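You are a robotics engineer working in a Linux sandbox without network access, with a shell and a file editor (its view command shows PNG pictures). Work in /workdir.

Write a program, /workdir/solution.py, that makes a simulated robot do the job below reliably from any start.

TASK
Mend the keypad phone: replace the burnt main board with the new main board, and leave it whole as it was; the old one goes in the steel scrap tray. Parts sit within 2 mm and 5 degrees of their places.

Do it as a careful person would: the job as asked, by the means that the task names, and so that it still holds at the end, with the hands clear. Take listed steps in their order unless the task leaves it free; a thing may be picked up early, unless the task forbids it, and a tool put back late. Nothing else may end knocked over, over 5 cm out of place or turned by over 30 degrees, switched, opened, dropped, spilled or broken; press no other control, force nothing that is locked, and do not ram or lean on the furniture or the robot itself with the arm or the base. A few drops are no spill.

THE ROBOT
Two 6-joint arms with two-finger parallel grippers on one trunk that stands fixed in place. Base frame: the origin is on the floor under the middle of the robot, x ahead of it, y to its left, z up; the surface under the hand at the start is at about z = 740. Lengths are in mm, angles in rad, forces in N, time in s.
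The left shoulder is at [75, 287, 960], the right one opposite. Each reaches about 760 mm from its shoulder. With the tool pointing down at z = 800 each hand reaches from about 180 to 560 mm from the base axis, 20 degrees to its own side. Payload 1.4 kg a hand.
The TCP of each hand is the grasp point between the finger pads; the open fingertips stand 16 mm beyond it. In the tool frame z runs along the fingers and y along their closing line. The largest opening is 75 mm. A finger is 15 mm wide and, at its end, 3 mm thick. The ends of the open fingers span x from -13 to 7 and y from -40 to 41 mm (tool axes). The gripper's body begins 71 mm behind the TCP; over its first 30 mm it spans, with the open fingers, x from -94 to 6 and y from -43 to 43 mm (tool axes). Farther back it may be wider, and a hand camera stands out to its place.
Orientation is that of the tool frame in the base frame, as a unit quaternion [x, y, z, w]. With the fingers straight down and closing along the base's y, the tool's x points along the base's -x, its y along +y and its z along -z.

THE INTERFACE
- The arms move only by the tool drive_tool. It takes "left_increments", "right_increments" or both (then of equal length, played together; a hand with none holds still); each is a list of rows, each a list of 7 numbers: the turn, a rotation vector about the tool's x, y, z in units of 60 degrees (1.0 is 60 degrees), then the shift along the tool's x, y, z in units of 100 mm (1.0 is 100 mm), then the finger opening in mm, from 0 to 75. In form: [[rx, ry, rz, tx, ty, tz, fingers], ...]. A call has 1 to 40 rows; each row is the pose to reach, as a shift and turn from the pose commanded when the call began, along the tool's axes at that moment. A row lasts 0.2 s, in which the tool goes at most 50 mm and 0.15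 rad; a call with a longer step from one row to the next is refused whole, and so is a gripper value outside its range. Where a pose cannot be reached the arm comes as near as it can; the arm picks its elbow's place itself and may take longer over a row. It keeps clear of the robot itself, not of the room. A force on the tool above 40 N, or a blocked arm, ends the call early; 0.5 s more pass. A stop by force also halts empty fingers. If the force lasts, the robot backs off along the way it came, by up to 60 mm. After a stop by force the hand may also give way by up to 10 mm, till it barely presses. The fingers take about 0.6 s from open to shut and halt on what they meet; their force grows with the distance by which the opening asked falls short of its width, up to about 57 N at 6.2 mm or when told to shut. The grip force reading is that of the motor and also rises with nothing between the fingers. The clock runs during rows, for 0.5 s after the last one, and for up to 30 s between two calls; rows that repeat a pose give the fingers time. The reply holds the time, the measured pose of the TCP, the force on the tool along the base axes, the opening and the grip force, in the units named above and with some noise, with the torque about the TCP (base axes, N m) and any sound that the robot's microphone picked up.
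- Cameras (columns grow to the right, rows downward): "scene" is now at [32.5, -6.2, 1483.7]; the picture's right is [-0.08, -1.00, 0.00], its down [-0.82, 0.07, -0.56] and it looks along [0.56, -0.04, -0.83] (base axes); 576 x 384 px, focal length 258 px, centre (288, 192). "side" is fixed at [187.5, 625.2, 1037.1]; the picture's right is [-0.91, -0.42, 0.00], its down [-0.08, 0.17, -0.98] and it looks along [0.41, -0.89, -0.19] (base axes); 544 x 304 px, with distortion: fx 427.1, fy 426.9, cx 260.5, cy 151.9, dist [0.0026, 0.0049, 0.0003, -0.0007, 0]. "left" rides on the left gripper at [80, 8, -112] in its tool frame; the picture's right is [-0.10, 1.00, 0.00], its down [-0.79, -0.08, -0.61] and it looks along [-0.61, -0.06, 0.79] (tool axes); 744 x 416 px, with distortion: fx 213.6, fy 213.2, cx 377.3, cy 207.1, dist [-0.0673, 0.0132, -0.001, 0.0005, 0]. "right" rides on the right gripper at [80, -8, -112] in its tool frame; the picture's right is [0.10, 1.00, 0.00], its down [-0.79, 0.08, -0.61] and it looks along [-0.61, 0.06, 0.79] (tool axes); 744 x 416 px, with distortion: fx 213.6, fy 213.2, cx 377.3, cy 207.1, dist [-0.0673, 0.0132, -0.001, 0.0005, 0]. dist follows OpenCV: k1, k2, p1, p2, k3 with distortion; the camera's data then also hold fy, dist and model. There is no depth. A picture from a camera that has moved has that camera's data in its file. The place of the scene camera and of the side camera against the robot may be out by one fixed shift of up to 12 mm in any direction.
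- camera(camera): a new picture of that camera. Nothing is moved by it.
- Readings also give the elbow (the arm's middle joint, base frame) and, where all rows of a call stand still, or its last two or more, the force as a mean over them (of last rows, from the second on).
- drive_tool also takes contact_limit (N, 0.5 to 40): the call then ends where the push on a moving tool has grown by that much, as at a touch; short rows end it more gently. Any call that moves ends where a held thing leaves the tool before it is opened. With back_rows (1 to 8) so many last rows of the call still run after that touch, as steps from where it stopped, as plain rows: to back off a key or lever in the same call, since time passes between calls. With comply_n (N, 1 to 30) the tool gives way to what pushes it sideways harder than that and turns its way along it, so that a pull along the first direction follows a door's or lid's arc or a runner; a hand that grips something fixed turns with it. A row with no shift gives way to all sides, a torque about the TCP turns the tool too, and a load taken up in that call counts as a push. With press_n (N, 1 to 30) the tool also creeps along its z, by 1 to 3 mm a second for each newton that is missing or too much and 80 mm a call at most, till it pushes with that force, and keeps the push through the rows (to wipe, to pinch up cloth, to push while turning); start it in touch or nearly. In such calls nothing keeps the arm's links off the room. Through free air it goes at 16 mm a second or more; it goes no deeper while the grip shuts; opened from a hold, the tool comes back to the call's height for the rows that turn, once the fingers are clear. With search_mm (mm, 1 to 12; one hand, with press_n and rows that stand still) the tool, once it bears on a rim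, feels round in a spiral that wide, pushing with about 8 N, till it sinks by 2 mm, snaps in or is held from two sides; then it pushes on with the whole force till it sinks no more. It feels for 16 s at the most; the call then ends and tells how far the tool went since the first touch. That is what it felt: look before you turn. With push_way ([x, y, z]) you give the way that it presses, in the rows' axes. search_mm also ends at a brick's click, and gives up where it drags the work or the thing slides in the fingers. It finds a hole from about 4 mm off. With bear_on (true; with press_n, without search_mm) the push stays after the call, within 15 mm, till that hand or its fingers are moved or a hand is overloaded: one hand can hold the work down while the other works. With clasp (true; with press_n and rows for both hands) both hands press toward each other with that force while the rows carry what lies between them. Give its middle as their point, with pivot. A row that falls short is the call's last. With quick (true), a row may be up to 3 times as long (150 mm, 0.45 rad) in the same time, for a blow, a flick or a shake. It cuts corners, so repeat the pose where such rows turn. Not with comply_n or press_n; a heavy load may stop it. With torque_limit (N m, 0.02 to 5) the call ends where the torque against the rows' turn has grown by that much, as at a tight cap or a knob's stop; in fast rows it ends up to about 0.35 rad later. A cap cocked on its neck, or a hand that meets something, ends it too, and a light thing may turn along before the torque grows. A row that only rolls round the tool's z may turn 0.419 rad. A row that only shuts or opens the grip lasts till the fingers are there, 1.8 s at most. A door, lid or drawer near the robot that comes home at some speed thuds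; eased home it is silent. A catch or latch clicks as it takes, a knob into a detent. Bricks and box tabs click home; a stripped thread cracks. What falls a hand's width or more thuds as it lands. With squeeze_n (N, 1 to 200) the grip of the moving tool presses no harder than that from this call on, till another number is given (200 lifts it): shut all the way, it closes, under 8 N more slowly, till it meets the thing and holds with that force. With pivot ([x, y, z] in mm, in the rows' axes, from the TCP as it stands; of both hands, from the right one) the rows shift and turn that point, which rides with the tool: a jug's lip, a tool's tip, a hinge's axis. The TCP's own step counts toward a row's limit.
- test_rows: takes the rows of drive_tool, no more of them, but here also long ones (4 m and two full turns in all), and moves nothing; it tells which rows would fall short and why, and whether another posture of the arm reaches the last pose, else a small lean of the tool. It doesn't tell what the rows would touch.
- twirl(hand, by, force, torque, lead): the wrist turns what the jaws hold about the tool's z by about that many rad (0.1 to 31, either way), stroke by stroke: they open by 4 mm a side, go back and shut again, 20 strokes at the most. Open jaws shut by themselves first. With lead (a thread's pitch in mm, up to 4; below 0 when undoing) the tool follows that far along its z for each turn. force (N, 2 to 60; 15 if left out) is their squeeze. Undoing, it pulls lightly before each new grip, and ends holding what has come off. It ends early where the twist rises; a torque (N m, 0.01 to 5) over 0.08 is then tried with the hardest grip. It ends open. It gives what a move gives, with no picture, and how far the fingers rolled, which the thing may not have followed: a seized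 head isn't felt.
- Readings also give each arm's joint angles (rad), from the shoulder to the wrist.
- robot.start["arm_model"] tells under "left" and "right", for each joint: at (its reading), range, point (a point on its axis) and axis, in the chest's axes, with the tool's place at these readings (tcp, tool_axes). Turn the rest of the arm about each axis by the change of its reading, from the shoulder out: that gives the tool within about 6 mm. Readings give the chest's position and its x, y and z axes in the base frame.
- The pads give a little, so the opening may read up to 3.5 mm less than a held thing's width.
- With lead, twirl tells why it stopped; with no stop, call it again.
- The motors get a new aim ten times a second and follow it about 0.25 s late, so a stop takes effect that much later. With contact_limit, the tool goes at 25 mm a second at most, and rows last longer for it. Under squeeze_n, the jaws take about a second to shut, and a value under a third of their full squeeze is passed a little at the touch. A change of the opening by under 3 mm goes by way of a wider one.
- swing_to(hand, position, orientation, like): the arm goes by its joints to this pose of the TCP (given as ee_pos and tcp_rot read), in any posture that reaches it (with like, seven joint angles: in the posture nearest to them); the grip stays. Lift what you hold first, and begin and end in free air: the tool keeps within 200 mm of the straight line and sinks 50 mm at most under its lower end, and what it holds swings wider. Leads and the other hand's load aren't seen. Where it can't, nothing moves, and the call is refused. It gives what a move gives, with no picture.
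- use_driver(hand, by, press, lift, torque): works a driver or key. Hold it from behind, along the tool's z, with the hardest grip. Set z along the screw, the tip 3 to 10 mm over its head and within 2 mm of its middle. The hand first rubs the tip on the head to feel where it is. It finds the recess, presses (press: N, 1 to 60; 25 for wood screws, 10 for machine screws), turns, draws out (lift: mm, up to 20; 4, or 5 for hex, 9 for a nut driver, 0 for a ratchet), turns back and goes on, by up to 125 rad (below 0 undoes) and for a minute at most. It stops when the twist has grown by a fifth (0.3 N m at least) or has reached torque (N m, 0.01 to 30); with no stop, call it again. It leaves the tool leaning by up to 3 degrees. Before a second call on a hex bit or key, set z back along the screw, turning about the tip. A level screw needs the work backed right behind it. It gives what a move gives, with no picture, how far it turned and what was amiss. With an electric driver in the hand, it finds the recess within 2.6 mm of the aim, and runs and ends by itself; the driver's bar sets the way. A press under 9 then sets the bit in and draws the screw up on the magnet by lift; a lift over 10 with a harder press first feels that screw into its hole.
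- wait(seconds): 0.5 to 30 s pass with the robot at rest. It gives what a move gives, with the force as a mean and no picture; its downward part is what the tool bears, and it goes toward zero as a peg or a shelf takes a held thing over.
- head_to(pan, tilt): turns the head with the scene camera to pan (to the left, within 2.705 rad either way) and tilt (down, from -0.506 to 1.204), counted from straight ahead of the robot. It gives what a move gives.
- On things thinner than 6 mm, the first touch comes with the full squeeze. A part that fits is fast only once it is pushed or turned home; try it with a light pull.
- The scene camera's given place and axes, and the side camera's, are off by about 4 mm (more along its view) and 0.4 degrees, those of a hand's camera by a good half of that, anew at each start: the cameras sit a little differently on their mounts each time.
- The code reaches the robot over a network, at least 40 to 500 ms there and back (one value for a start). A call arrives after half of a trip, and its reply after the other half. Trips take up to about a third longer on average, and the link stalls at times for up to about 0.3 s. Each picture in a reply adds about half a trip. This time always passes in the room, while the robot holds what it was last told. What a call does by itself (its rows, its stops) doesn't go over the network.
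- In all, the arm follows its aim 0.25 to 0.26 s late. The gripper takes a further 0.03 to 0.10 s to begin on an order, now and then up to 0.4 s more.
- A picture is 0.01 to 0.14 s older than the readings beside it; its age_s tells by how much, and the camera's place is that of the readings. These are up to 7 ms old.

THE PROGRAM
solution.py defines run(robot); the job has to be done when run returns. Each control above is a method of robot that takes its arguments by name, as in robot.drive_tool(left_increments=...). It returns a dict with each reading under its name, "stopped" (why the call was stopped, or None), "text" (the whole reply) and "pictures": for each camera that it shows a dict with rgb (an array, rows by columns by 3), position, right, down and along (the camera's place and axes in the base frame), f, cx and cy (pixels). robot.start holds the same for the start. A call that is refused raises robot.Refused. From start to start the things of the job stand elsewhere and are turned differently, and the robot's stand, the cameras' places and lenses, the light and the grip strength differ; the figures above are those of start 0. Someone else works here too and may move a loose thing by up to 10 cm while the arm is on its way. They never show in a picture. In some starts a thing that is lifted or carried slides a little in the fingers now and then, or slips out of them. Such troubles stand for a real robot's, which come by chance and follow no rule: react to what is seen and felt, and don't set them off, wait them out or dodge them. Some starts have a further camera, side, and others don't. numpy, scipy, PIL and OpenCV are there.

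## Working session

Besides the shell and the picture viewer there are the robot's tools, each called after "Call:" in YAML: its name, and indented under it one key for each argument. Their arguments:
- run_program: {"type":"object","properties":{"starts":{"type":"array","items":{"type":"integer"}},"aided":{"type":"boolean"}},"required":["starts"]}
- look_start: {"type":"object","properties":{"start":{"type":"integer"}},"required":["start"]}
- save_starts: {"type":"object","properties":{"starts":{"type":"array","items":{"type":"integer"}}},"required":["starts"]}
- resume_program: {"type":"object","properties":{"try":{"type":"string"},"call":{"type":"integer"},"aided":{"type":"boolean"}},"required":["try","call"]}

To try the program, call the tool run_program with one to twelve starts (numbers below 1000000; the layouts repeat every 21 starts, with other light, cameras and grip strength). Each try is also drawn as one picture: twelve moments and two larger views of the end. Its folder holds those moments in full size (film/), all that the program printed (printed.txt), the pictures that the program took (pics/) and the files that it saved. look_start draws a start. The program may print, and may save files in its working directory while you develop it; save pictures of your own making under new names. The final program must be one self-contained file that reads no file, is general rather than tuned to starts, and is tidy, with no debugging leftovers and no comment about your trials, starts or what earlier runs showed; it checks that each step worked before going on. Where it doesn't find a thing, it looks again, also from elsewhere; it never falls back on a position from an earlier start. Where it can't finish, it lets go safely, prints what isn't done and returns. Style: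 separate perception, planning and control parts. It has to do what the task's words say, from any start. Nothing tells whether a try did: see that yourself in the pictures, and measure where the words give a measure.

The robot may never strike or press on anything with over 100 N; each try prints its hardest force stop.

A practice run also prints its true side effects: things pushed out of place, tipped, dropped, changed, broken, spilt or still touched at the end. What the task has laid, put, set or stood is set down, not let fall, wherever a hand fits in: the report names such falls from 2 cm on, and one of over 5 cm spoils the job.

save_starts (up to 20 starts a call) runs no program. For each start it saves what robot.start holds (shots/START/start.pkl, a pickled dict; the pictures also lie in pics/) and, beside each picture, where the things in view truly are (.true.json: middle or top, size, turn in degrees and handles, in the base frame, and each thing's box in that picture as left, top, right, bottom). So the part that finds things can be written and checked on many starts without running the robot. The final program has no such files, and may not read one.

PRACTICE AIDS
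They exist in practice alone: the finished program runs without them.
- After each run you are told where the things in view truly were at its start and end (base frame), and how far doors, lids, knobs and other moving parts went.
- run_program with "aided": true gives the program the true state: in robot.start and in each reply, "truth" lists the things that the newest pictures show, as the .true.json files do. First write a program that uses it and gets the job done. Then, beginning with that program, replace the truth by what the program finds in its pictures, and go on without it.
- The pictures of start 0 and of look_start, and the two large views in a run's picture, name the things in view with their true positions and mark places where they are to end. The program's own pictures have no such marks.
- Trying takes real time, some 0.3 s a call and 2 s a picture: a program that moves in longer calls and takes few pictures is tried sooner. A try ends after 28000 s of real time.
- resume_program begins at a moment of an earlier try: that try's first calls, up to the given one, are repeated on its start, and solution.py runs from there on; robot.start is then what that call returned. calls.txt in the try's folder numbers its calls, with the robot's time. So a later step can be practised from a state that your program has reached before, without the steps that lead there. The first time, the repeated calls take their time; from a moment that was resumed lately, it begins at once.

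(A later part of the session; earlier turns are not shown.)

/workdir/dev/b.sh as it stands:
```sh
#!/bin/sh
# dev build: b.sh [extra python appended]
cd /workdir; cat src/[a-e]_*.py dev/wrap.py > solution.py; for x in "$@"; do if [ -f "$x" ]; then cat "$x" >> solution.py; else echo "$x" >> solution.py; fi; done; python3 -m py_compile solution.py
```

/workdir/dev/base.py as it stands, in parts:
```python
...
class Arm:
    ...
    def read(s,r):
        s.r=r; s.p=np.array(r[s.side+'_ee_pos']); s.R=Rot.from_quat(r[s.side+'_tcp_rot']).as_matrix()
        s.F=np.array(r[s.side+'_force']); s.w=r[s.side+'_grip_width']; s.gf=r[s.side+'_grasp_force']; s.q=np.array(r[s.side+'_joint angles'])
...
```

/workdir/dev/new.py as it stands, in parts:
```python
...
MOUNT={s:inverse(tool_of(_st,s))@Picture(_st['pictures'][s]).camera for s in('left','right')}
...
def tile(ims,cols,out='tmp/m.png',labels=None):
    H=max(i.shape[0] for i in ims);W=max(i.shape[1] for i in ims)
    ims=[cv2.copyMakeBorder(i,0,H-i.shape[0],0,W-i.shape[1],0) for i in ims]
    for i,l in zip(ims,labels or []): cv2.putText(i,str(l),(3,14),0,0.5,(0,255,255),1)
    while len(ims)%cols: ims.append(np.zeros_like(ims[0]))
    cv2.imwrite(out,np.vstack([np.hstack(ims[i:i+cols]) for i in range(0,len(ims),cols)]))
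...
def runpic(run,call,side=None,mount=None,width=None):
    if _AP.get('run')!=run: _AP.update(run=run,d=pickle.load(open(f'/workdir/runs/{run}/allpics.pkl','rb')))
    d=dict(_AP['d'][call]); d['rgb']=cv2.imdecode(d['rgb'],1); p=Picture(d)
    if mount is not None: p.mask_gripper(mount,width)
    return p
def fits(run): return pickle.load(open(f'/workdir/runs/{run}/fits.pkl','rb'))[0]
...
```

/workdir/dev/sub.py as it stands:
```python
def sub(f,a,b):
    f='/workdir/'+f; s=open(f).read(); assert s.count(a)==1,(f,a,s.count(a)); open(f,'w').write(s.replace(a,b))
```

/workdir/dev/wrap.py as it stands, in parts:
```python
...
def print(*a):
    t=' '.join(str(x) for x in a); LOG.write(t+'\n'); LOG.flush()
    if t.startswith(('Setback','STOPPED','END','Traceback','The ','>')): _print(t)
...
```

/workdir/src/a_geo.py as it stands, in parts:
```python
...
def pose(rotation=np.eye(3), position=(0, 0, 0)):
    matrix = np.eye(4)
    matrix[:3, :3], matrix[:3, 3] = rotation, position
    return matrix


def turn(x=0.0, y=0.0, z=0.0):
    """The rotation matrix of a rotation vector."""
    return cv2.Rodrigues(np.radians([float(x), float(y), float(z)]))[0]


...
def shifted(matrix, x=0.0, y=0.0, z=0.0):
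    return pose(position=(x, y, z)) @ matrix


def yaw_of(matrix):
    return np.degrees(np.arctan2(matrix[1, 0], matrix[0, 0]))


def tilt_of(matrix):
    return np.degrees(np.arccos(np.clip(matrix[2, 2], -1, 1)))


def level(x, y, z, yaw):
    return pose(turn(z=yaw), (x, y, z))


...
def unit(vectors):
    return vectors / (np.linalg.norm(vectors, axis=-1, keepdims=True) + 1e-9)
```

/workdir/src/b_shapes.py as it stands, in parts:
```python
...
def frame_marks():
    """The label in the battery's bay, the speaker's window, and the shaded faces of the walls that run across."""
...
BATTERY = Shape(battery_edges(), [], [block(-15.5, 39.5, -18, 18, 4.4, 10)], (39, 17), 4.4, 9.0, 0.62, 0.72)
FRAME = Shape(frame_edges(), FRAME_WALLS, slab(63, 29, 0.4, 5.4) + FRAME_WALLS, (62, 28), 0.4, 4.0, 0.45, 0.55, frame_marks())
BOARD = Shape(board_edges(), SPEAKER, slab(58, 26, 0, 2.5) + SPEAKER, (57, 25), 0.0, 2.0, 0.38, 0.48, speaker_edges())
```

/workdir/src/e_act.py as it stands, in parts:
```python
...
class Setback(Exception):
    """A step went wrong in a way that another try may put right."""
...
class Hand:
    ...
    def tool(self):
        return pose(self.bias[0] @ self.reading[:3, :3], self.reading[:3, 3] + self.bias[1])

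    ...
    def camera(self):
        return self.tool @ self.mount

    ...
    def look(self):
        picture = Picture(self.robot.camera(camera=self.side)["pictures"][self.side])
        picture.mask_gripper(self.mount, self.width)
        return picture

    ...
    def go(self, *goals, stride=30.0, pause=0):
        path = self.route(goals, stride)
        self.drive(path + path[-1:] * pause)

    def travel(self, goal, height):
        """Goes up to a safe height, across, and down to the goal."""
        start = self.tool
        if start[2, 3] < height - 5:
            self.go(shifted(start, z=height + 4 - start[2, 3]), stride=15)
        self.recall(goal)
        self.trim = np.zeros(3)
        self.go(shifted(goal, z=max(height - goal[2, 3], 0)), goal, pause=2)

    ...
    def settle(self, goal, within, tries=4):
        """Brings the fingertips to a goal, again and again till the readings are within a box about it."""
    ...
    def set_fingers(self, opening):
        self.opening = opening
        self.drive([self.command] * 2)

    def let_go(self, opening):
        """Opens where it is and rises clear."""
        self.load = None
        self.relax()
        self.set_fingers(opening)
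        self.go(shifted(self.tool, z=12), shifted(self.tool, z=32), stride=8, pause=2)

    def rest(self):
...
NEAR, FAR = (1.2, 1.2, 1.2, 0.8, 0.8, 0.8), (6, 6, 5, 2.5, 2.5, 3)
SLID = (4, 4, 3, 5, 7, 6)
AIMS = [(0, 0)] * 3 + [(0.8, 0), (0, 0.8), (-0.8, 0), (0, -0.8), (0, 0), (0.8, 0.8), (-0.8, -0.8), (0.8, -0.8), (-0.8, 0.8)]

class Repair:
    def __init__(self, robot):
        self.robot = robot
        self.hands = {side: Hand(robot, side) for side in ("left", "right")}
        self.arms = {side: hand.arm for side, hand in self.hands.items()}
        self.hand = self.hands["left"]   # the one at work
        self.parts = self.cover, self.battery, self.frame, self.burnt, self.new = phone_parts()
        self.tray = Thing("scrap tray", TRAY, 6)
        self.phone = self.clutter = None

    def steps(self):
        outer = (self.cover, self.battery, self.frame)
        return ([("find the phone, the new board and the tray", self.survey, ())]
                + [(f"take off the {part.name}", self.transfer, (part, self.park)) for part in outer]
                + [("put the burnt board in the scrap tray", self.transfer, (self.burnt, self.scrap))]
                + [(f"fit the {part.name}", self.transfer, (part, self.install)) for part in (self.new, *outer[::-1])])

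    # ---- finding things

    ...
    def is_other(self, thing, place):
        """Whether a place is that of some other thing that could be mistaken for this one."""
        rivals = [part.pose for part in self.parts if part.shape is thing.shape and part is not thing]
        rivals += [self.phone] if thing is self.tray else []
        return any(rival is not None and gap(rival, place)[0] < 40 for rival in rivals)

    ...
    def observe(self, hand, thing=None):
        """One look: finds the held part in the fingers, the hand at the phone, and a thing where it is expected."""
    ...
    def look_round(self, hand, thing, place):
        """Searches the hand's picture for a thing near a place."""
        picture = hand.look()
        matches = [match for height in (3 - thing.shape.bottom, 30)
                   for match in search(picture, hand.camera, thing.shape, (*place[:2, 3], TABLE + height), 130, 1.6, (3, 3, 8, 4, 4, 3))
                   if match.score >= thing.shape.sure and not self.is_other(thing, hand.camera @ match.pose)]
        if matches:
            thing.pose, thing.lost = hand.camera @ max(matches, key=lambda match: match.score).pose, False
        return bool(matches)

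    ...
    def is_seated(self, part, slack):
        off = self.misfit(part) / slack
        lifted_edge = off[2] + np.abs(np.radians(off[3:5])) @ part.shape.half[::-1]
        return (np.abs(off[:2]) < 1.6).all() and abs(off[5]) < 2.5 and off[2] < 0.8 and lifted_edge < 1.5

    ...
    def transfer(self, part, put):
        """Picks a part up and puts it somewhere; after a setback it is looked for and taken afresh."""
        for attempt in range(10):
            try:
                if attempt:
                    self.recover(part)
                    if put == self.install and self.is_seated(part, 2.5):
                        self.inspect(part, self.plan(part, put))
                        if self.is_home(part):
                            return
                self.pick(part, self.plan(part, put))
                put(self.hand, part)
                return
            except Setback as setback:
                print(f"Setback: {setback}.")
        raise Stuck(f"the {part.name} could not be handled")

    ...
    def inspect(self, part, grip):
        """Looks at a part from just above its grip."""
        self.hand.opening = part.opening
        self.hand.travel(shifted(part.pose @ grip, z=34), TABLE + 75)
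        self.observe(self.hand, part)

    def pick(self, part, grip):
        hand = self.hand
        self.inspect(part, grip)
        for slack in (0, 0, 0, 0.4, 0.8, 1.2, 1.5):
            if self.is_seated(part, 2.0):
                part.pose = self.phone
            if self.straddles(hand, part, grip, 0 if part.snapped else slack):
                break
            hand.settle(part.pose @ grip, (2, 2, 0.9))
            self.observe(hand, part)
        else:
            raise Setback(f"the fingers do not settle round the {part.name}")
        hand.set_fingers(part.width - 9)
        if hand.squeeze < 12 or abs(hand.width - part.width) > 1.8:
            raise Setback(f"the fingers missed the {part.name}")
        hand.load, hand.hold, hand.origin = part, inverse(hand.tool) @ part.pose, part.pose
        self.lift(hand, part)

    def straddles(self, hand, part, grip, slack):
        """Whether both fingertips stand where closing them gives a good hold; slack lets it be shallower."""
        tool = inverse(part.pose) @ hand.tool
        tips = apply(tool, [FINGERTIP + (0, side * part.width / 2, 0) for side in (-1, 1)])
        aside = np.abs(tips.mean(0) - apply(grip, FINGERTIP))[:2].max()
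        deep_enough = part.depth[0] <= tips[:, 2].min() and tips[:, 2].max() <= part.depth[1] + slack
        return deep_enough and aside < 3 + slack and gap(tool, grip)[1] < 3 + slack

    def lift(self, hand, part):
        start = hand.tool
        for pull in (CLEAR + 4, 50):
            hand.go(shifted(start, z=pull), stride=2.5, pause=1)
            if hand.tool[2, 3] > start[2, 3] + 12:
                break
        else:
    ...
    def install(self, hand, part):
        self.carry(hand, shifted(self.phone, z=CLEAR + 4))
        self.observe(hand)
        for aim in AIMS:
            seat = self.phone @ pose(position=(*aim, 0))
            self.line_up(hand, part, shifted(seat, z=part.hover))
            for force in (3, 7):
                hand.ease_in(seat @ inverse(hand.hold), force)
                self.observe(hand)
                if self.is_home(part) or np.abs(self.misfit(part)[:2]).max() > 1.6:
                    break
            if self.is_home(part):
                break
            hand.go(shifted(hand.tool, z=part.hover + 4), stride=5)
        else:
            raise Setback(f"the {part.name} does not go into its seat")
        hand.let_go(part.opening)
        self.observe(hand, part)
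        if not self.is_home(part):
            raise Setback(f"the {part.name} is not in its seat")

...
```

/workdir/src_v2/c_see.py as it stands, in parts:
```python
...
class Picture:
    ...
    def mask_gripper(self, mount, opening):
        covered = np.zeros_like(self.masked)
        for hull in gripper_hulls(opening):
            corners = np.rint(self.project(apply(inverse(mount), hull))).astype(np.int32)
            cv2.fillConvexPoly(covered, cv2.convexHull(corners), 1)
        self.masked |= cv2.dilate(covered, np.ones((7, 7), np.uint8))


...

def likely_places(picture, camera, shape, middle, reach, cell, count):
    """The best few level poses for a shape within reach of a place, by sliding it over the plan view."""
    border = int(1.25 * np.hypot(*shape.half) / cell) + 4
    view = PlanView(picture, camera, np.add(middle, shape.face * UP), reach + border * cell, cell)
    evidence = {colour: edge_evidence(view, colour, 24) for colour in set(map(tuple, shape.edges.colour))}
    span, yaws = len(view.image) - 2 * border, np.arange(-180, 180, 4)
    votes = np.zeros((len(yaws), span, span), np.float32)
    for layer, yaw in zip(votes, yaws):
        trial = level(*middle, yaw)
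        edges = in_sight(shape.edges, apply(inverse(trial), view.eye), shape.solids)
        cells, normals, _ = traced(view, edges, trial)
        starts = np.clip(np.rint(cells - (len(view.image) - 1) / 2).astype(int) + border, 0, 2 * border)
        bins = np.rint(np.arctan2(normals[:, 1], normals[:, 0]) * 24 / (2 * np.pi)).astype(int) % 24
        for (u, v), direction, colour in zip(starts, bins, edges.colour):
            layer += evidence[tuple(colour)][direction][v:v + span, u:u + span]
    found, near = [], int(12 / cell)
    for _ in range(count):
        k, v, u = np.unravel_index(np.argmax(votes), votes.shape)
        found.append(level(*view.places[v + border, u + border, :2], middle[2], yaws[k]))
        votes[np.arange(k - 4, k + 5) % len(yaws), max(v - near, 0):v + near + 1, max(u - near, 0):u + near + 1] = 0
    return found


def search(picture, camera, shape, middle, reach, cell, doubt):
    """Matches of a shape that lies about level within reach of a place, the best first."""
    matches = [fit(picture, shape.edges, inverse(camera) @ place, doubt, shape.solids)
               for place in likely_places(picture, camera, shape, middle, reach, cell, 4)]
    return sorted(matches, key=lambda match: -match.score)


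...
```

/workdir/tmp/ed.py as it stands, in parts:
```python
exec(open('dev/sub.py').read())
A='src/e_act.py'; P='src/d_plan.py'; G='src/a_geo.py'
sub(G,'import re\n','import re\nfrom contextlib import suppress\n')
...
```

```bash
cd /workdir; cp -r src src_v3; python3 - <<'E'
exec(open('dev/sub.py').read())
sub('src/b_shapes.py','(62, 28), 0.4, 4.0, 0.45, 0.55, frame_marks())','(62, 28), 0.4, 4.0, 0.45, 0.63, frame_marks())')
f='src/c_see.py'
sub(f,'''def likely_places(picture, camera, shape, middle, reach, cell, count):
    """The best few level poses for a shape within reach of a place, by sliding it over the plan view."""
    border''','''def likely_places(picture, camera, shape, middle, reach, cell, roll, count):
    """The best few poses for a shape within reach of a place, by sliding it over the plan view."""
    leaning = pose(turn(x=roll))
    border''')
sub(f,"        trial = level(*middle, yaw)\n","        trial = level(*middle, yaw) @ leaning\n")
sub(f,"middle[2], yaws[k]))\n","middle[2], yaws[k]) @ leaning)\n")
sub(f,'''def search(picture, camera, shape, middle, reach, cell, doubt):
    """Matches of a shape that lies about level within reach of a place, the best first."""''','''def search(picture, camera, shape, middle, reach, cell, doubt, roll=0.0):
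    """Matches of a shape that lies within reach of a place, rolled about so far round its length, the best first."""''')
sub(f,"middle, reach, cell, 4)]","middle, reach, cell, roll, 4)]")
f='src/e_act.py'
sub(f,'''        """Searches the hand's picture for a thing near a place."""
        picture = hand.look()
        matches = [match for height in (3 - thing.shape.bottom, 30)
                   for match in search(picture, hand.camera, thing.shape, (*place[:2, 3], TABLE + height), 130, 1.6, (3, 3, 8, 4, 4, 3))
                   if match.score >= thing.shape.sure and not self.is_other(thing, hand.camera @ match.pose)]
''','''        """Searches the hand's picture for a thing near a place: on the table, on the phone, or leaning on something."""
        picture, shape = hand.look(), thing.shape
        matches = [match for height, roll in ((3 - shape.bottom, 0), (30, 0), (16, 30), (16, -30))
                   for match in search(picture, hand.camera, shape, (*place[:2, 3], TABLE + height), 130, 1.6, ADRIFT, roll)
                   if match.score >= shape.sure and not self.is_other(thing, hand.camera @ match.pose)]
''')
sub(f,"SLID = (4, 4, 3, 5, 7, 6)\n","SLID, ADRIFT = (4, 4, 3, 5, 7, 6), (3, 3, 8, 4, 4, 3)\n")
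E
cat > tmp/t_tilt.py <<'E'
exec(open('dev/new.py').read())
for run,true in (('031_start4',(456,70)),('031_start6',(456,46)),('031_start10',(461,109)),('031_start21',(456,-24))):
    P=pickle.load(open(f'runs/{run}/allpics.pkl','rb')); used={f['call'] for f in fits(run)}
    lines=open(f'runs/{run}/log.txt').read().split('drop middle')[0]; last=max(map(int,re.findall(r'#(\d+)',lines)))
    n=0
    for c,d in P.items():
        if c<=last or c in used or d['f']>240: continue
        p=runpic(run,c); side='left' if abs(1)>0 else ''
        if np.linalg.norm(p.camera[:2,3]-true)>230: continue
        p.mask_gripper(MOUNT['left'],68)
        t=time.time(); out=[]
        for h,r in ((2.6,0),(30,0),(16,30),(16,-30)):
            m=search(p,p.camera,FRAME,(*true,740+h),130,1.6,(3,3,8,4,4,3),r)[0]; W=p.camera@m.pose
            out.append('%.2f %s y%d t%d'%(m.score,W[:3,3].round().astype(int),yaw_of(W),tilt_of(W)))
        print(run,c,' | '.join(out),'%.1fs'%(time.time()-t)); n+=1
        if n>=4: break
E
python3 tmp/t_tilt.py
```

```text
031_start4 51 0.68 [461  67 756] y-91 t18 | 0.69 [460  67 757] y-91 t17 | 0.83 [460  67 759] y-91 t34 | 0.61 [459  43 760] y86 t36 7.0s
031_start4 53 0.52 [537  16 743] y86 t4 | 0.56 [559 178 770] y-74 t2 | 0.76 [459  67 760] y-90 t31 | 0.58 [458  44 762] y89 t32 6.1s
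031_start4 96 0.70 [461  68 757] y-90 t20 | 0.69 [461  68 758] y-90 t19 | 0.85 [461  68 759] y-91 t34 | 0.58 [460  44 759] y87 t35 6.2s
031_start4 98 0.52 [537  16 743] y86 t4 | 0.57 [559 178 769] y-74 t2 | 0.77 [459  67 760] y-91 t34 | 0.59 [458  44 761] y89 t32 6.0s
031_start6 127 0.70 [457  45 759] y-92 t19 | 0.68 [457  45 760] y-92 t17 | 0.85 [457  45 762] y-92 t36 | 0.56 [457  21 760] y87 t34 5.9s
031_start6 129 0.64 [458  44 762] y-93 t21 | 0.58 [456  44 766] y-91 t17 | 0.78 [458  44 764] y-92 t35 | 0.56 [457  20 765] y87 t36 6.2s
031_start6 131 0.49 [538  13 743] y-91 t2 | 0.57 [456  50 765] y-93 t18 | 0.73 [459  49 762] y-91 t35 | 0.54 [458  25 762] y88 t32 6.3s
031_start6 145 0.59 [461  44 757] y-91 t15 | 0.50 [459  44 760] y-90 t12 | 0.77 [461  43 758] y-92 t34 | 0.59 [459  19 760] y87 t34 6.0s
031_start10 73 0.57 [463 102 755] y-91 t15 | 0.54 [460 102 762] y-92 t13 | 0.84 [462 102 759] y-92 t38 | 0.62 [462 102 760] y88 t39 5.7s
031_start10 75 0.58 [462 101 757] y-93 t16 | 0.51 [459 101 762] y-91 t10 | 0.76 [462 101 758] y-92 t37 | 0.59 [461  77 759] y88 t37 5.8s
031_start10 77 0.67 [461 103 759] y-92 t20 | 0.62 [459 104 763] y-93 t17 | 0.77 [462 103 759] y-91 t33 | 0.59 [462  79 759] y87 t34 6.0s
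031_start10 120 0.68 [462 101 755] y-91 t17 | 0.66 [461 102 756] y-91 t16 | 0.81 [461 101 758] y-92 t36 | 0.58 [461 101 759] y88 t38 6.1s
031_start21 51 0.52 [459 -26 756] y-88 t20 | 0.44 [510 -90 766] y-91 t2 | 0.76 [458 -28 760] y-89 t33 | 0.64 [458 -53 762] y90 t33 5.6s
031_start21 53 0.50 [538 -65 743] y-88 t2 | 0.49 [505 -91 775] y-88 t2 | 0.67 [459 -26 762] y-90 t33 | 0.48 [459 -49 762] y90 t32 5.6s
031_start21 57 0.53 [549 -74 742] y88 t3 | 0.47 [456 -24 762] y-89 t3 | 0.73 [462 -24 764] y-89 t34 | 0.50 [543 -74 757] y-88 t23 5.1s
031_start21 60 0.64 [457 -22 756] y-91 t20 | 0.47 [445 -19 773] y-88 t10 | 0.74 [457 -22 756] y-91 t32 | 0.54 [457 -23 756] y89 t32 5.6s
```

```bash
cd /workdir; python3 - <<'E'
exec(open('dev/sub.py').read())
f='src/e_act.py'
sub(f,'''    def travel(self, goal, height):
        """Goes up to a safe height, across, and down to the goal."""
        start = self.tool
        if start[2, 3] < height - 5:
            self.go(shifted(start, z=height + 4 - start[2, 3]), stride=15)
''','''    def rise(self, by, stride, pause=0):
        """Goes straight up or, where the elbow is nearly straight, up and toward the shoulder."""
        inward = unit((self.arm.points[0] - self.tool[:3, 3]) * (1, 1, 0)) * (0.6 if self.angles[2] < 0.45 else 0.0)
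        self.go(shifted(self.tool, *by * (UP + inward)), stride=stride, pause=pause)

    def travel(self, goal, height):
        """Goes up to a safe height, across, and down to the goal."""
        if self.tool[2, 3] < height - 5:
            self.rise(height + 4 - self.tool[2, 3], 15)
''')
sub(f,"        self.go(shifted(self.tool, z=12), shifted(self.tool, z=32), stride=8, pause=2)\n","        self.rise(32, 7, pause=2)\n")
sub(f,"            hand.go(shifted(hand.tool, z=part.hover + 4), stride=5)\n","            hand.rise(part.hover + 4, 5)\n")
sub(f,'''        hand = self.hand
        self.inspect(part, grip)
        for slack in (0, 0, 0, 0.4, 0.8, 1.2, 1.5):
            if self.is_seated(part, 2.0):
                part.pose = self.phone
            if self.straddles(hand, part, grip, 0 if part.snapped else slack):
                break
            hand.settle(part.pose @ grip, (2, 2, 0.9))
            self.observe(hand, part)
        else:
            raise Setback(f"the fingers do not settle round the {part.name}")
        hand.set_fingers(part.width - 9)
''','''        """Grips a part and lifts it; one that lies too awkwardly for a good hold is taken only to be laid elsewhere."""
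        hand = self.hand
        self.inspect(part, grip)
        firm = self.reach_round(hand, part, grip)
        if not firm and (part.snapped or not self.straddles(hand, part, grip, 4.0)):
            raise Setback(f"the fingers do not settle round the {part.name}")
        hand.set_fingers(part.width - 9)
''')
sub(f,'''        self.lift(hand, part)

''','''        self.lift(hand, part)
        if not firm:
            raise Setback(f"the {part.name} is held by its edge only")

    def reach_round(self, hand, part, grip):
        """Lowers the open fingers on both sides of a part; tells whether they stand well."""
        for slack in (0, 0, 0, 0.4, 0.8, 1.2, 1.5):
            if self.is_seated(part, 2.0):
                part.pose = self.phone
            if self.straddles(hand, part, grip, 0 if part.snapped else slack):
                return True
            hand.settle(part.pose @ grip, (2, 2, 0.9))
            self.observe(hand, part)
        return False

''')
sub(f,"            except Setback as setback:\n","            except (Setback, self.robot.Refused) as setback:\n")
E
sh dev/b.sh "SNAP=False" dev/drop.py "SEED=0" "DROPS=0.5" "KINDS=['carry']"
```

```text
(no output)
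```

Call:
run_program:
  starts: [4,6,10,17,21,12,2,13]
  aided: true

```text
start 4: the program ran to its end; ended at 139 s after 63 calls; force stops 0; side effects: none; picture: runs/032_start4/film.png
truly, at the start (base frame, mm): new main board middle [584.0, 199.0, 758.0], turned -73.0 degrees; front shell middle [507.0, 15.0, 769.0], turned -90.0 degrees; red back cover middle [507.0, 15.0, 776.0], turned -90.0 degrees; scrap top [512.0, -180.0, 746.0], turned -90.0 degrees; steel scrap tray middle [512.0, -180.0, 751.0], turned -90.0 degrees; parts stand middle [584.0, 199.0, 748.0], turned -73.0 degrees; parts stand middle [625.0, -155.0, 748.0], turned -90.0 degrees; blue main board middle [538.0, 377.0, 755.0], turned -90.0 degrees; black phone battery middle [538.0, 459.0, 757.0], turned -90.0 degrees; white speaker cover middle [612.0, 389.0, 752.0], turned -90.0 degrees
truly, at the end (base frame, mm): new main board middle [584.0, 199.0, 758.0], turned -73.0 degrees; blue phone battery middle [325.0, -27.0, 743.0], turned -89.0 degrees; front shell middle [507.0, 15.0, 769.0], turned -90.0 degrees; grey middle frame middle [507.0, 15.0, 775.0], turned -90.0 degrees; red back cover middle [389.0, 45.0, 746.0], turned -90.0 degrees; burnt main board middle [507.0, 15.0, 775.0], turned -90.0 degrees; scrap top [512.0, -180.0, 746.0], turned -90.0 degrees; steel scrap tray middle [512.0, -180.0, 751.0], turned -90.0 degrees; blue main board middle [538.0, 377.0, 755.0], turned -90.0 degrees; black phone battery middle [538.0, 459.0, 757.0], turned -90.0 degrees; parts stand middle [584.0, 199.0, 748.0], turned -73.0 degrees
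> drop battery travel 0.39 [464.5 -17.7 792.6]
Setback: the battery left the fingers.
STOPPED Stuck('the battery is not to be found')
END t 138.5 calls 63 pics 22 real 214 cpu 33

start 6: the program ran to its end; ended at 574 s after 263 calls; force stops 0; side effects: none; picture: runs/032_start6/film.png
truly, at the start (base frame, mm): new main board middle [460.0, 221.0, 758.0], turned -108.0 degrees; front shell middle [507.0, 15.0, 769.0], turned -90.0 degrees; red back cover middle [507.0, 15.0, 776.0], turned -90.0 degrees; scrap top [512.0, -180.0, 746.0], turned -90.0 degrees; steel scrap tray middle [512.0, -180.0, 751.0], turned -90.0 degrees; parts stand middle [460.0, 221.0, 748.0], turned -108.0 degrees; parts stand middle [625.0, -155.0, 748.0], turned -90.0 degrees; blue main board middle [538.0, 377.0, 755.0], turned -90.0 degrees
truly, at the end (base frame, mm): new main board middle [507.0, 15.0, 775.0], turned -90.0 degrees; front shell middle [507.0, 15.0, 769.0], turned -90.0 degrees; red back cover middle [507.0, 15.0, 776.0], turned -90.0 degrees; burnt main board middle [517.0, -181.0, 750.0], turned -91.0 degrees; scrap top [512.0, -180.0, 746.0], turned -90.0 degrees; parts stand middle [459.0, 221.0, 748.0], turned -108.0 degrees; steel scrap tray middle [512.0, -180.0, 751.0], turned -90.0 degrees; blue main board middle [538.0, 377.0, 755.0], turned -90.0 degrees; black phone battery middle [538.0, 459.0, 757.0], turned -90.0 degrees
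> drop middle frame travel 0.70 [407.6 123.8 792.9]
Setback: the middle frame left the fingers.
> drop new board travel 0.63 [500.6 89.5 799.1]
Setback: the new board left the fingers.
> drop middle frame travel 0.63 [461.2 68.5 799.4]
Setback: the middle frame left the fingers.
> drop back cover travel 0.51 [456.0 16.1 798.3]
Setback: the back cover left the fingers.
END t 574.3 calls 263 pics 82 real 920 cpu 78

start 10: the program ran to its end; ended at 1519 s after 549 calls; force stops 0; side effects: none; picture: runs/032_start10/film.png
truly, at the start (base frame, mm): new main board middle [574.0, 290.0, 758.0], turned -66.0 degrees; front shell middle [507.0, 65.0, 769.0], turned -90.0 degrees; red back cover middle [507.0, 65.0, 776.0], turned -90.0 degrees; scrap top [512.0, -130.0, 746.0], turned -90.0 degrees; steel scrap tray middle [512.0, -130.0, 751.0], turned -90.0 degrees; parts stand middle [574.0, 290.0, 748.0], turned -66.0 degrees; parts stand middle [625.0, -105.0, 748.0], turned -90.0 degrees; blue main board middle [538.0, 427.0, 755.0], turned -90.0 degrees
truly, at the end (base frame, mm): new main board middle [507.0, 65.0, 775.0], turned -90.0 degrees; blue phone battery middle [400.0, -74.0, 743.0], turned -90.0 degrees; front shell middle [507.0, 65.0, 769.0], turned -90.0 degrees; grey middle frame middle [442.0, 127.0, 749.0], turned -87.0 degrees; red back cover middle [379.0, 66.0, 746.0], turned -90.0 degrees; burnt main board middle [513.0, -132.0, 750.0], turned -90.0 degrees; scrap top [512.0, -130.0, 746.0], turned -90.0 degrees; steel scrap tray middle [512.0, -130.0, 751.0], turned -90.0 degrees; blue main board middle [538.0, 427.0, 755.0], turned -90.0 degrees; parts stand middle [574.0, 290.0, 748.0], turned -66.0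 degrees
> drop burnt board travel 0.29 [513.8 9.2 795.6]
Setback: the burnt board left the fingers.
> drop new board travel 0.51 [544.4 175.6 792.7]
Setback: the new board left the fingers.
> drop middle frame travel 0.55 [460.9 131.7 799.2]
Setback: the middle frame left the fingers.
Setback: the fingers do not settle round the middle frame.
Setback: the fingers do not settle round the middle frame.
Setback: the fingers do not settle round the middle frame.
Setback: the fingers do not settle round the middle frame.
Setback: the fingers do not settle round the middle frame.
Setback: the fingers do not settle round the middle frame.
Setback: the fingers do not settle round the middle frame.
Setback: the fingers do not settle round the middle frame.
Setback: the fingers do not settle round the middle frame.
STOPPED Stuck('the middle frame could not be handled')
END t 1519.1 calls 549 pics 130 real 1966 cpu 118

start 17: the program ran to its end; ended at 62 s after 29 calls; force stops 0; side effects: none; picture: runs/032_start17/film.png
truly, at the start (base frame, mm): new main board middle [549.0, 209.0, 758.0], turned -117.0 degrees; front shell middle [507.0, 15.0, 769.0], turned -90.0 degrees; red back cover middle [507.0, 15.0, 776.0], turned -90.0 degrees; scrap top [512.0, -180.0, 746.0], turned -90.0 degrees; steel scrap tray middle [512.0, -180.0, 751.0], turned -90.0 degrees; parts stand middle [625.0, -155.0, 748.0], turned -90.0 degrees; parts stand middle [549.0, 209.0, 748.0], turned -117.0 degrees
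truly, at the end (base frame, mm): new main board middle [549.0, 209.0, 758.0], turned -117.0 degrees; blue phone battery middle [507.0, 3.0, 777.0], turned -90.0 degrees; front shell middle [507.0, 15.0, 769.0], turned -90.0 degrees; grey middle frame middle [507.0, 15.0, 775.0], turned -90.0 degrees; red back cover middle [459.0, 11.0, 764.0], turned -90.0 degrees; burnt main board middle [507.0, 15.0, 775.0], turned -90.0 degrees; scrap top [512.0, -180.0, 746.0], turned -90.0 degrees; steel scrap tray middle [512.0, -180.0, 751.0], turned -90.0 degrees; blue main board middle [538.0, 377.0, 755.0], turned -90.0 degrees; parts stand middle [549.0, 209.0, 748.0], turned -117.0 degrees; black phone battery middle [538.0, 459.0, 757.0], turned -90.0 degrees
> drop back cover travel 0.18 [498.9 19.6 794.1]
Setback: the back cover left the fingers.
STOPPED Stuck('the left hand cannot see the jig')
END t 62.2 calls 29 pics 8 real 91 cpu 9

start 21: the program ran to its end; ended at 170 s after 85 calls; force stops 0; side effects: none; picture: runs/032_start21/film.png
truly, at the start (base frame, mm): new main board middle [559.0, 146.0, 758.0], turned -93.0 degrees; front shell middle [507.0, -85.0, 769.0], turned -90.0 degrees; red back cover middle [507.0, -85.0, 776.0], turned -90.0 degrees; scrap top [512.0, -280.0, 746.0], turned -90.0 degrees; steel scrap tray middle [512.0, -280.0, 751.0], turned -90.0 degrees; parts stand middle [559.0, 146.0, 748.0], turned -93.0 degrees; parts stand middle [625.0, -255.0, 748.0], turned -90.0 degrees; blue main board middle [538.0, 277.0, 755.0], turned -90.0 degrees
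truly, at the end (base frame, mm): new main board middle [559.0, 146.0, 758.0], turned -93.0 degrees; blue phone battery middle [400.0, -150.0, 743.0], turned -53.0 degrees; front shell middle [507.0, -85.0, 769.0], turned -90.0 degrees; grey middle frame middle [507.0, -85.0, 775.0], turned -90.0 degrees; red back cover middle [363.0, -77.0, 746.0], turned -113.0 degrees; burnt main board middle [507.0, -85.0, 775.0], turned -90.0 degrees; scrap top [512.0, -280.0, 746.0], turned -90.0 degrees; steel scrap tray middle [512.0, -280.0, 751.0], turned -90.0 degrees; blue main board middle [538.0, 277.0, 755.0], turned -90.0 degrees; black phone battery middle [538.0, 359.0, 757.0], turned -90.0 degrees; parts stand middle [559.0, 146.0, 748.0], turned -93.0 degrees
> drop back cover travel 0.82 [415.9 -83.6 794.3]
Setback: the back cover left the fingers.
> drop battery travel 0.36 [ 474.5 -130.5 794.4]
Setback: the battery left the fingers.
STOPPED Stuck('the battery is not to be found')
END t 169.6 calls 85 pics 27 real 260 cpu 38

start 12: the program ran to its end; ended at 1846 s after 627 calls; force stops 0; side effects: none; picture: runs/032_start12/film.png
truly, at the start (base frame, mm): new main board middle [609.0, 240.0, 758.0], turned -96.0 degrees; front shell middle [507.0, 65.0, 769.0], turned -90.0 degrees; red back cover middle [507.0, 65.0, 776.0], turned -90.0 degrees; scrap top [512.0, -130.0, 746.0], turned -90.0 degrees; steel scrap tray middle [512.0, -130.0, 751.0], turned -90.0 degrees; parts stand middle [609.0, 240.0, 748.0], turned -96.0 degrees; blue main board middle [538.0, 427.0, 755.0], turned -90.0 degrees; black phone battery middle [538.0, 509.0, 757.0], turned -90.0 degrees; white speaker cover middle [612.0, 439.0, 752.0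], turned -90.0 degrees; parts stand middle [610.0, 475.0, 748.0], turned -90.0 degrees; parts stand middle [625.0, -105.0, 748.0], turned -90.0 degrees
truly, at the end (base frame, mm): new main board middle [507.0, 65.0, 775.0], turned -90.0 degrees; blue phone battery middle [507.0, 53.0, 777.0], turned -90.0 degrees; front shell middle [507.0, 65.0, 769.0], turned -90.0 degrees; grey middle frame middle [507.0, 65.0, 775.0], turned -90.0 degrees; red back cover middle [439.0, 54.0, 750.0], turned -92.0 degrees; burnt main board middle [513.0, -135.0, 750.0], turned -90.0 degrees; scrap top [512.0, -130.0, 746.0], turned -90.0 degrees; steel scrap tray middle [512.0, -130.0, 751.0], turned -90.0 degrees; blue main board middle [538.0, 427.0, 755.0], turned -90.0 degrees
> drop back cover travel 0.59 [464.0 75.2 798.3]
Setback: the back cover left the fingers.
Setback: the fingers do not settle round the back cover.
Setback: the fingers do not settle round the back cover.
Setback: the fingers do not settle round the back cover.
Setback: the fingers do not settle round the back cover.
Setback: the fingers do not settle round the back cover.
Setback: the fingers do not settle round the back cover.
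Setback: the fingers do not settle round the back cover.
Setback: the fingers do not settle round the back cover.
Setback: the fingers do not settle round the back cover.
STOPPED Stuck('the back cover could not be handled')
END t 1845.7 calls 627 pics 173 real 2988 cpu 223

start 2: the program ran to its end; ended at 1458 s after 461 calls; force stops 0; side effects: none; picture: runs/032_start2/film.png
truly, at the start (base frame, mm): new main board middle [471.0, 182.0, 758.0], turned -117.0 degrees; front shell middle [507.0, 15.0, 769.0], turned -90.0 degrees; red back cover middle [507.0, 15.0, 776.0], turned -90.0 degrees; scrap top [512.0, -180.0, 746.0], turned -90.0 degrees; steel scrap tray middle [512.0, -180.0, 751.0], turned -90.0 degrees; parts stand middle [471.0, 182.0, 748.0], turned -117.0 degrees; parts stand middle [625.0, -155.0, 748.0], turned -90.0 degrees; blue main board middle [538.0, 377.0, 755.0], turned -90.0 degrees
truly, at the end (base frame, mm): new main board middle [471.0, 182.0, 758.0], turned -117.0 degrees; blue phone battery middle [442.0, -71.0, 743.0], turned -90.0 degrees; front shell middle [507.0, 15.0, 769.0], turned -90.0 degrees; grey middle frame middle [507.0, 15.0, 775.0], turned -90.0 degrees; red back cover middle [393.0, 10.0, 746.0], turned -90.0 degrees; burnt main board middle [507.0, 15.0, 775.0], turned -90.0 degrees; scrap top [512.0, -180.0, 746.0], turned -90.0 degrees; parts stand middle [471.0, 182.0, 748.0], turned -117.0 degrees; steel scrap tray middle [512.0, -180.0, 751.0], turned -90.0 degrees; blue main board middle [538.0, 377.0, 755.0], turned -90.0 degrees; black phone battery middle [538.0, 459.0, 757.0], turned -90.0 degrees
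> drop back cover travel 0.77 [429.3 21.4 791.3]
Setback: the back cover left the fingers.
> drop battery travel 0.59 [453.3 -57.3 791.6]
Setback: the battery left the fingers.
Setback: the fingers do not settle round the battery.
Setback: the fingers do not settle round the battery.
Setback: the fingers do not settle round the battery.
Setback: the fingers do not settle round the battery.
Setback: the fingers do not settle round the battery.
Setback: the fingers do not settle round the battery.
Setback: the fingers do not settle round the battery.
Setback: the fingers do not settle round the battery.
Setback: the fingers do not settle round the battery.
STOPPED Stuck('the battery could not be handled')
END t 1457.5 calls 461 pics 105 real 1777 cpu 62

start 13: the program ran to its end; ended at 660 s after 305 calls; force stops 0; side effects: none; picture: runs/032_start13/film.png
truly, at the start (base frame, mm): new main board middle [576.0, 193.0, 758.0], turned -94.0 degrees; front shell middle [507.0, 15.0, 769.0], turned -90.0 degrees; red back cover middle [507.0, 15.0, 776.0], turned -90.0 degrees; scrap top [512.0, -180.0, 746.0], turned -90.0 degrees; steel scrap tray middle [512.0, -180.0, 751.0], turned -90.0 degrees; parts stand middle [625.0, -155.0, 748.0], turned -90.0 degrees; parts stand middle [576.0, 193.0, 748.0], turned -94.0 degrees; blue main board middle [538.0, 377.0, 755.0], turned -90.0 degrees
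truly, at the end (base frame, mm): new main board middle [507.0, 15.0, 775.0], turned -90.0 degrees; front shell middle [507.0, 15.0, 769.0], turned -90.0 degrees; red back cover middle [507.0, 15.0, 776.0], turned -90.0 degrees; burnt main board middle [517.0, -181.0, 750.0], turned -91.0 degrees; scrap top [512.0, -180.0, 746.0], turned -90.0 degrees; steel scrap tray middle [512.0, -180.0, 751.0], turned -90.0 degrees; blue main board middle [538.0, 377.0, 755.0], turned -90.0 degrees; black phone battery middle [538.0, 459.0, 757.0], turned -90.0 degrees; parts stand middle [576.0, 193.0, 748.0], turned -94.0 degrees
> drop battery travel 0.53 [455.9 67.4 790.7]
Setback: the battery left the fingers.
> drop middle frame travel 0.82 [ 412.1 -133.3 797.4]
Setback: the middle frame left the fingers.
> drop new board travel 0.70 [531.3 55.7 794.6]
Setback: the new board left the fingers.
> drop battery travel 0.41 [447.3 76.4 793.7]
Setback: the battery left the fingers.
Setback: the battery is held by its edge only.
END t 659.5 calls 305 pics 85 real 971 cpu 80
```

```bash
cd /workdir; echo ==10; grep -A21 "drop middle" runs/032_start10/log.txt | cut -c1-150 | grep -v search; echo ==12; grep -A21 "drop back" runs/032_start12/log.txt | cut -c1-150| grep -v search; echo ==2; grep -A21 "drop battery" runs/032_start2/log.txt | cut -c1-150| grep -v search; echo ==4;  grep -A7 "drop battery" runs/032_start4/log.txt | cut -c1-150; echo ==17; grep -A7 "drop back" runs/032_start17/log.txt | cut -c1-150
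python3 - <<'E'
exec(open('dev/new.py').read())
ims=[]
for run,k in (('032_start10',-12),('032_start12',-12),('032_start2',-12),('032_start4',8),('032_start21',13),('032_start17',-1)):
    P=pickle.load(open(f'runs/{run}/allpics.pkl','rb')); cs=sorted(P)
    if run in('032_start4','032_start21'):
        last=max(map(int,re.findall(r'#(\d+)',open(f'runs/{run}/log.txt').read().split('drop battery')[0]))); c=[c for c in cs if c>last][1]
    else: c=cs[k]
    p=runpic(run,c); im=(255*(p.image[::-1,::-1,::-1]/255)**0.7).astype(np.uint8); ims.append(cv2.resize(im[60:400,150:590],None,fx=1.2,fy=1.2))
tile(ims,3,labels=[10,12,2,4,21,17])
E
```

```text
==10
> drop middle frame travel 0.55 [460.9 131.7 799.2]
Setback: the middle frame left the fingers.
    grip middle frame left lean 20 ease 0.93
  #149 inspect FRA 0.85 j2.2/1.0 at[452.6 127.2 743.1] y-88 t8.1 tips[-2.4 4.5 37.9 38.1] T[442, 127, 749] -87/8
  #154 reach_r FRA 0.84 j1.4/0.1 at[452.9 127.6 741.9] y-88 t8.1 tips[-1.2 3.9 18.2 19.1] T[442, 127, 749] -87/8
  #159 reach_r FRA 0.85 j0.1/0.1 at[452.9 127.7 741.8] y-88 t8.1 tips[-1.1 4.1 17.6 19.0] T[442, 127, 749] -87/8
  #164 reach_r FRA 0.85 j0.3/0.1 at[452.7 127.7 741.6] y-88 t8.1 tips[-1.2 4.4 17.6 19.0] T[442, 127, 749] -87/8
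  #169 reach_r FRA 0.85 j0.1/0.1 at[452.6 127.7 741.6] y-88 t8.0 tips[-1.1 4.6 17.6 19.1] T[442, 127, 749] -87/8
  #174 reach_r FRA 0.85 j0.2/0.1 at[452.5 127.6 741.5] y-88 t7.9 tips[-1.1 4.8 17.5 19.1] T[442, 127, 749] -87/8
  #179 reach_r FRA 0.88 j0.4/0.1 at[452.6 127.8 741.9] y-88 t8.0 tips[-1.1 5.1 17.5 19.0] T[442, 127, 749] -87/8
  #184 reach_r FRA 0.88 j0.1/0.1 at[452.5 127.8 741.8] y-88 t8.0 tips[-1.1 5.3 17.2 18.9] T[442, 127, 749] -87/8
Setback: the fingers do not settle round the middle frame.
==12
> drop back cover travel 0.59 [464.0 75.2 798.3]
Setback: the back cover left the fingers.
==2
> drop battery travel 0.59 [453.3 -57.3 791.6]
Setback: the battery left the fingers.
    grip battery right lean 15 ease 0.95
  #61 inspect BAT 0.81 j2.9/0.5 at[453.7 -56.5 737.5] y-92 t0.6 tips[15.7 0.6 40.7 40.5] T[442, -71, 743] -90/0
  #66 reach_r BAT 0.92 j0.9/0.3 at[453.8 -55.7 737.1] y-92 t0.9 tips[16.4 -1.8 10.2 10.5] T[442, -71, 743] -90/0
  #71 reach_r BAT 0.92 j0.5/0.3 at[454.1 -55.7 736.7] y-92 t1.0 tips[16.5 -1.8 10.6 11.1] T[442, -71, 743] -90/0
  #76 reach_r BAT 0.92 j1.0/0.2 at[453.4 -55.0 736.6] y-92 t1.1 tips[16.3 -1.8 10.7 11.4] T[442, -71, 743] -90/0
  #81 reach_r BAT 0.90 j0.3/0.2 at[453.3 -54.7 736.6] y-92 t1.2 tips[16.4 -1.8 10.9 11.5] T[442, -71, 743] -90/0
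  #86 reach_r BAT 0.90 j0.6/0.1 at[453.1 -54.1 736.6] y-92 t1.3 tips[16.4 -1.9 11.0 11.7] T[442, -71, 743] -90/0
  #91 reach_r BAT 0.92 j0.1/0.1 at[453.2 -54.1 736.5] y-92 t1.4 tips[16.5 -1.9 11.1 11.8] T[442, -71, 743] -90/0
  #96 reach_r BAT 0.90 j0.1/0.1 at[453.3 -54.2 736.5] y-92 t1.4 tips[16.4 -1.8 11.2 11.8] T[442, -71, 743] -90/0
Setback: the fingers do not settle round the battery.
==4
> drop battery travel 0.39 [464.5 -17.7 792.6]
Setback: the battery left the fingers.
    search JIG 0.92 [510.  22. 770.] 88 t1 | 0.92 [510.  22. 770.] -91 t1 | 0.55 [511.   8. 769.] 88 t2
    search BATTERY 0.50 [345.  26. 737.] 88 t1 | 0.47 [345.  13. 738.] 89 t1 | 0.38 [345.  35. 740.] -91 t1
    search BATTERY 0.55 [580. -29. 774.] 0 t2 | 0.39 [338.  16. 768.] 89 t2 | 0.38 [339.  30. 767.] 88 t4
    search BATTERY 0.50 [341.  15. 752.] 88 t29 | 0.36 [457. -22. 758.] 90 t23 | 0.35 [457.  47. 756.] 89 t30
    search BATTERY 0.44 [590. -42. 756.] 0 t30 | 0.41 [458.  76. 755.] -93 t32 | 0.40 [345.  27. 752.] 88 t28
    search BATTERY 0.57 [324. -34. 738.] 91 t0 | 0.56 [322. -10. 739.] -88 t0 | 0.47 [861. 243. 739.] -92 t0
==17
> drop back cover travel 0.18 [498.9 19.6 794.1]
Setback: the back cover left the fingers.
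    search JIG 0.41 [520.  17. 769.] 87 t3 | 0.41 [520.  17. 769.] -92 t3 | 0.26 [501.  16. 768.] 69 t2
    search JIG 0.47 [521.  16. 771.] -91 t1 | 0.47 [521.  16. 771.] 88 t1 | 0.37 [509.  17. 770.] -93 t2
    search JIG 0.50 [522.  21. 771.] 88 t1 | 0.50 [522.  21. 771.] -91 t1 | 0.41 [531.  21. 771.] 88 t0
STOPPED Stuck('the left hand cannot see the jig')
END t 62.2 calls 29 pics 8 real 91 cpu 9
```

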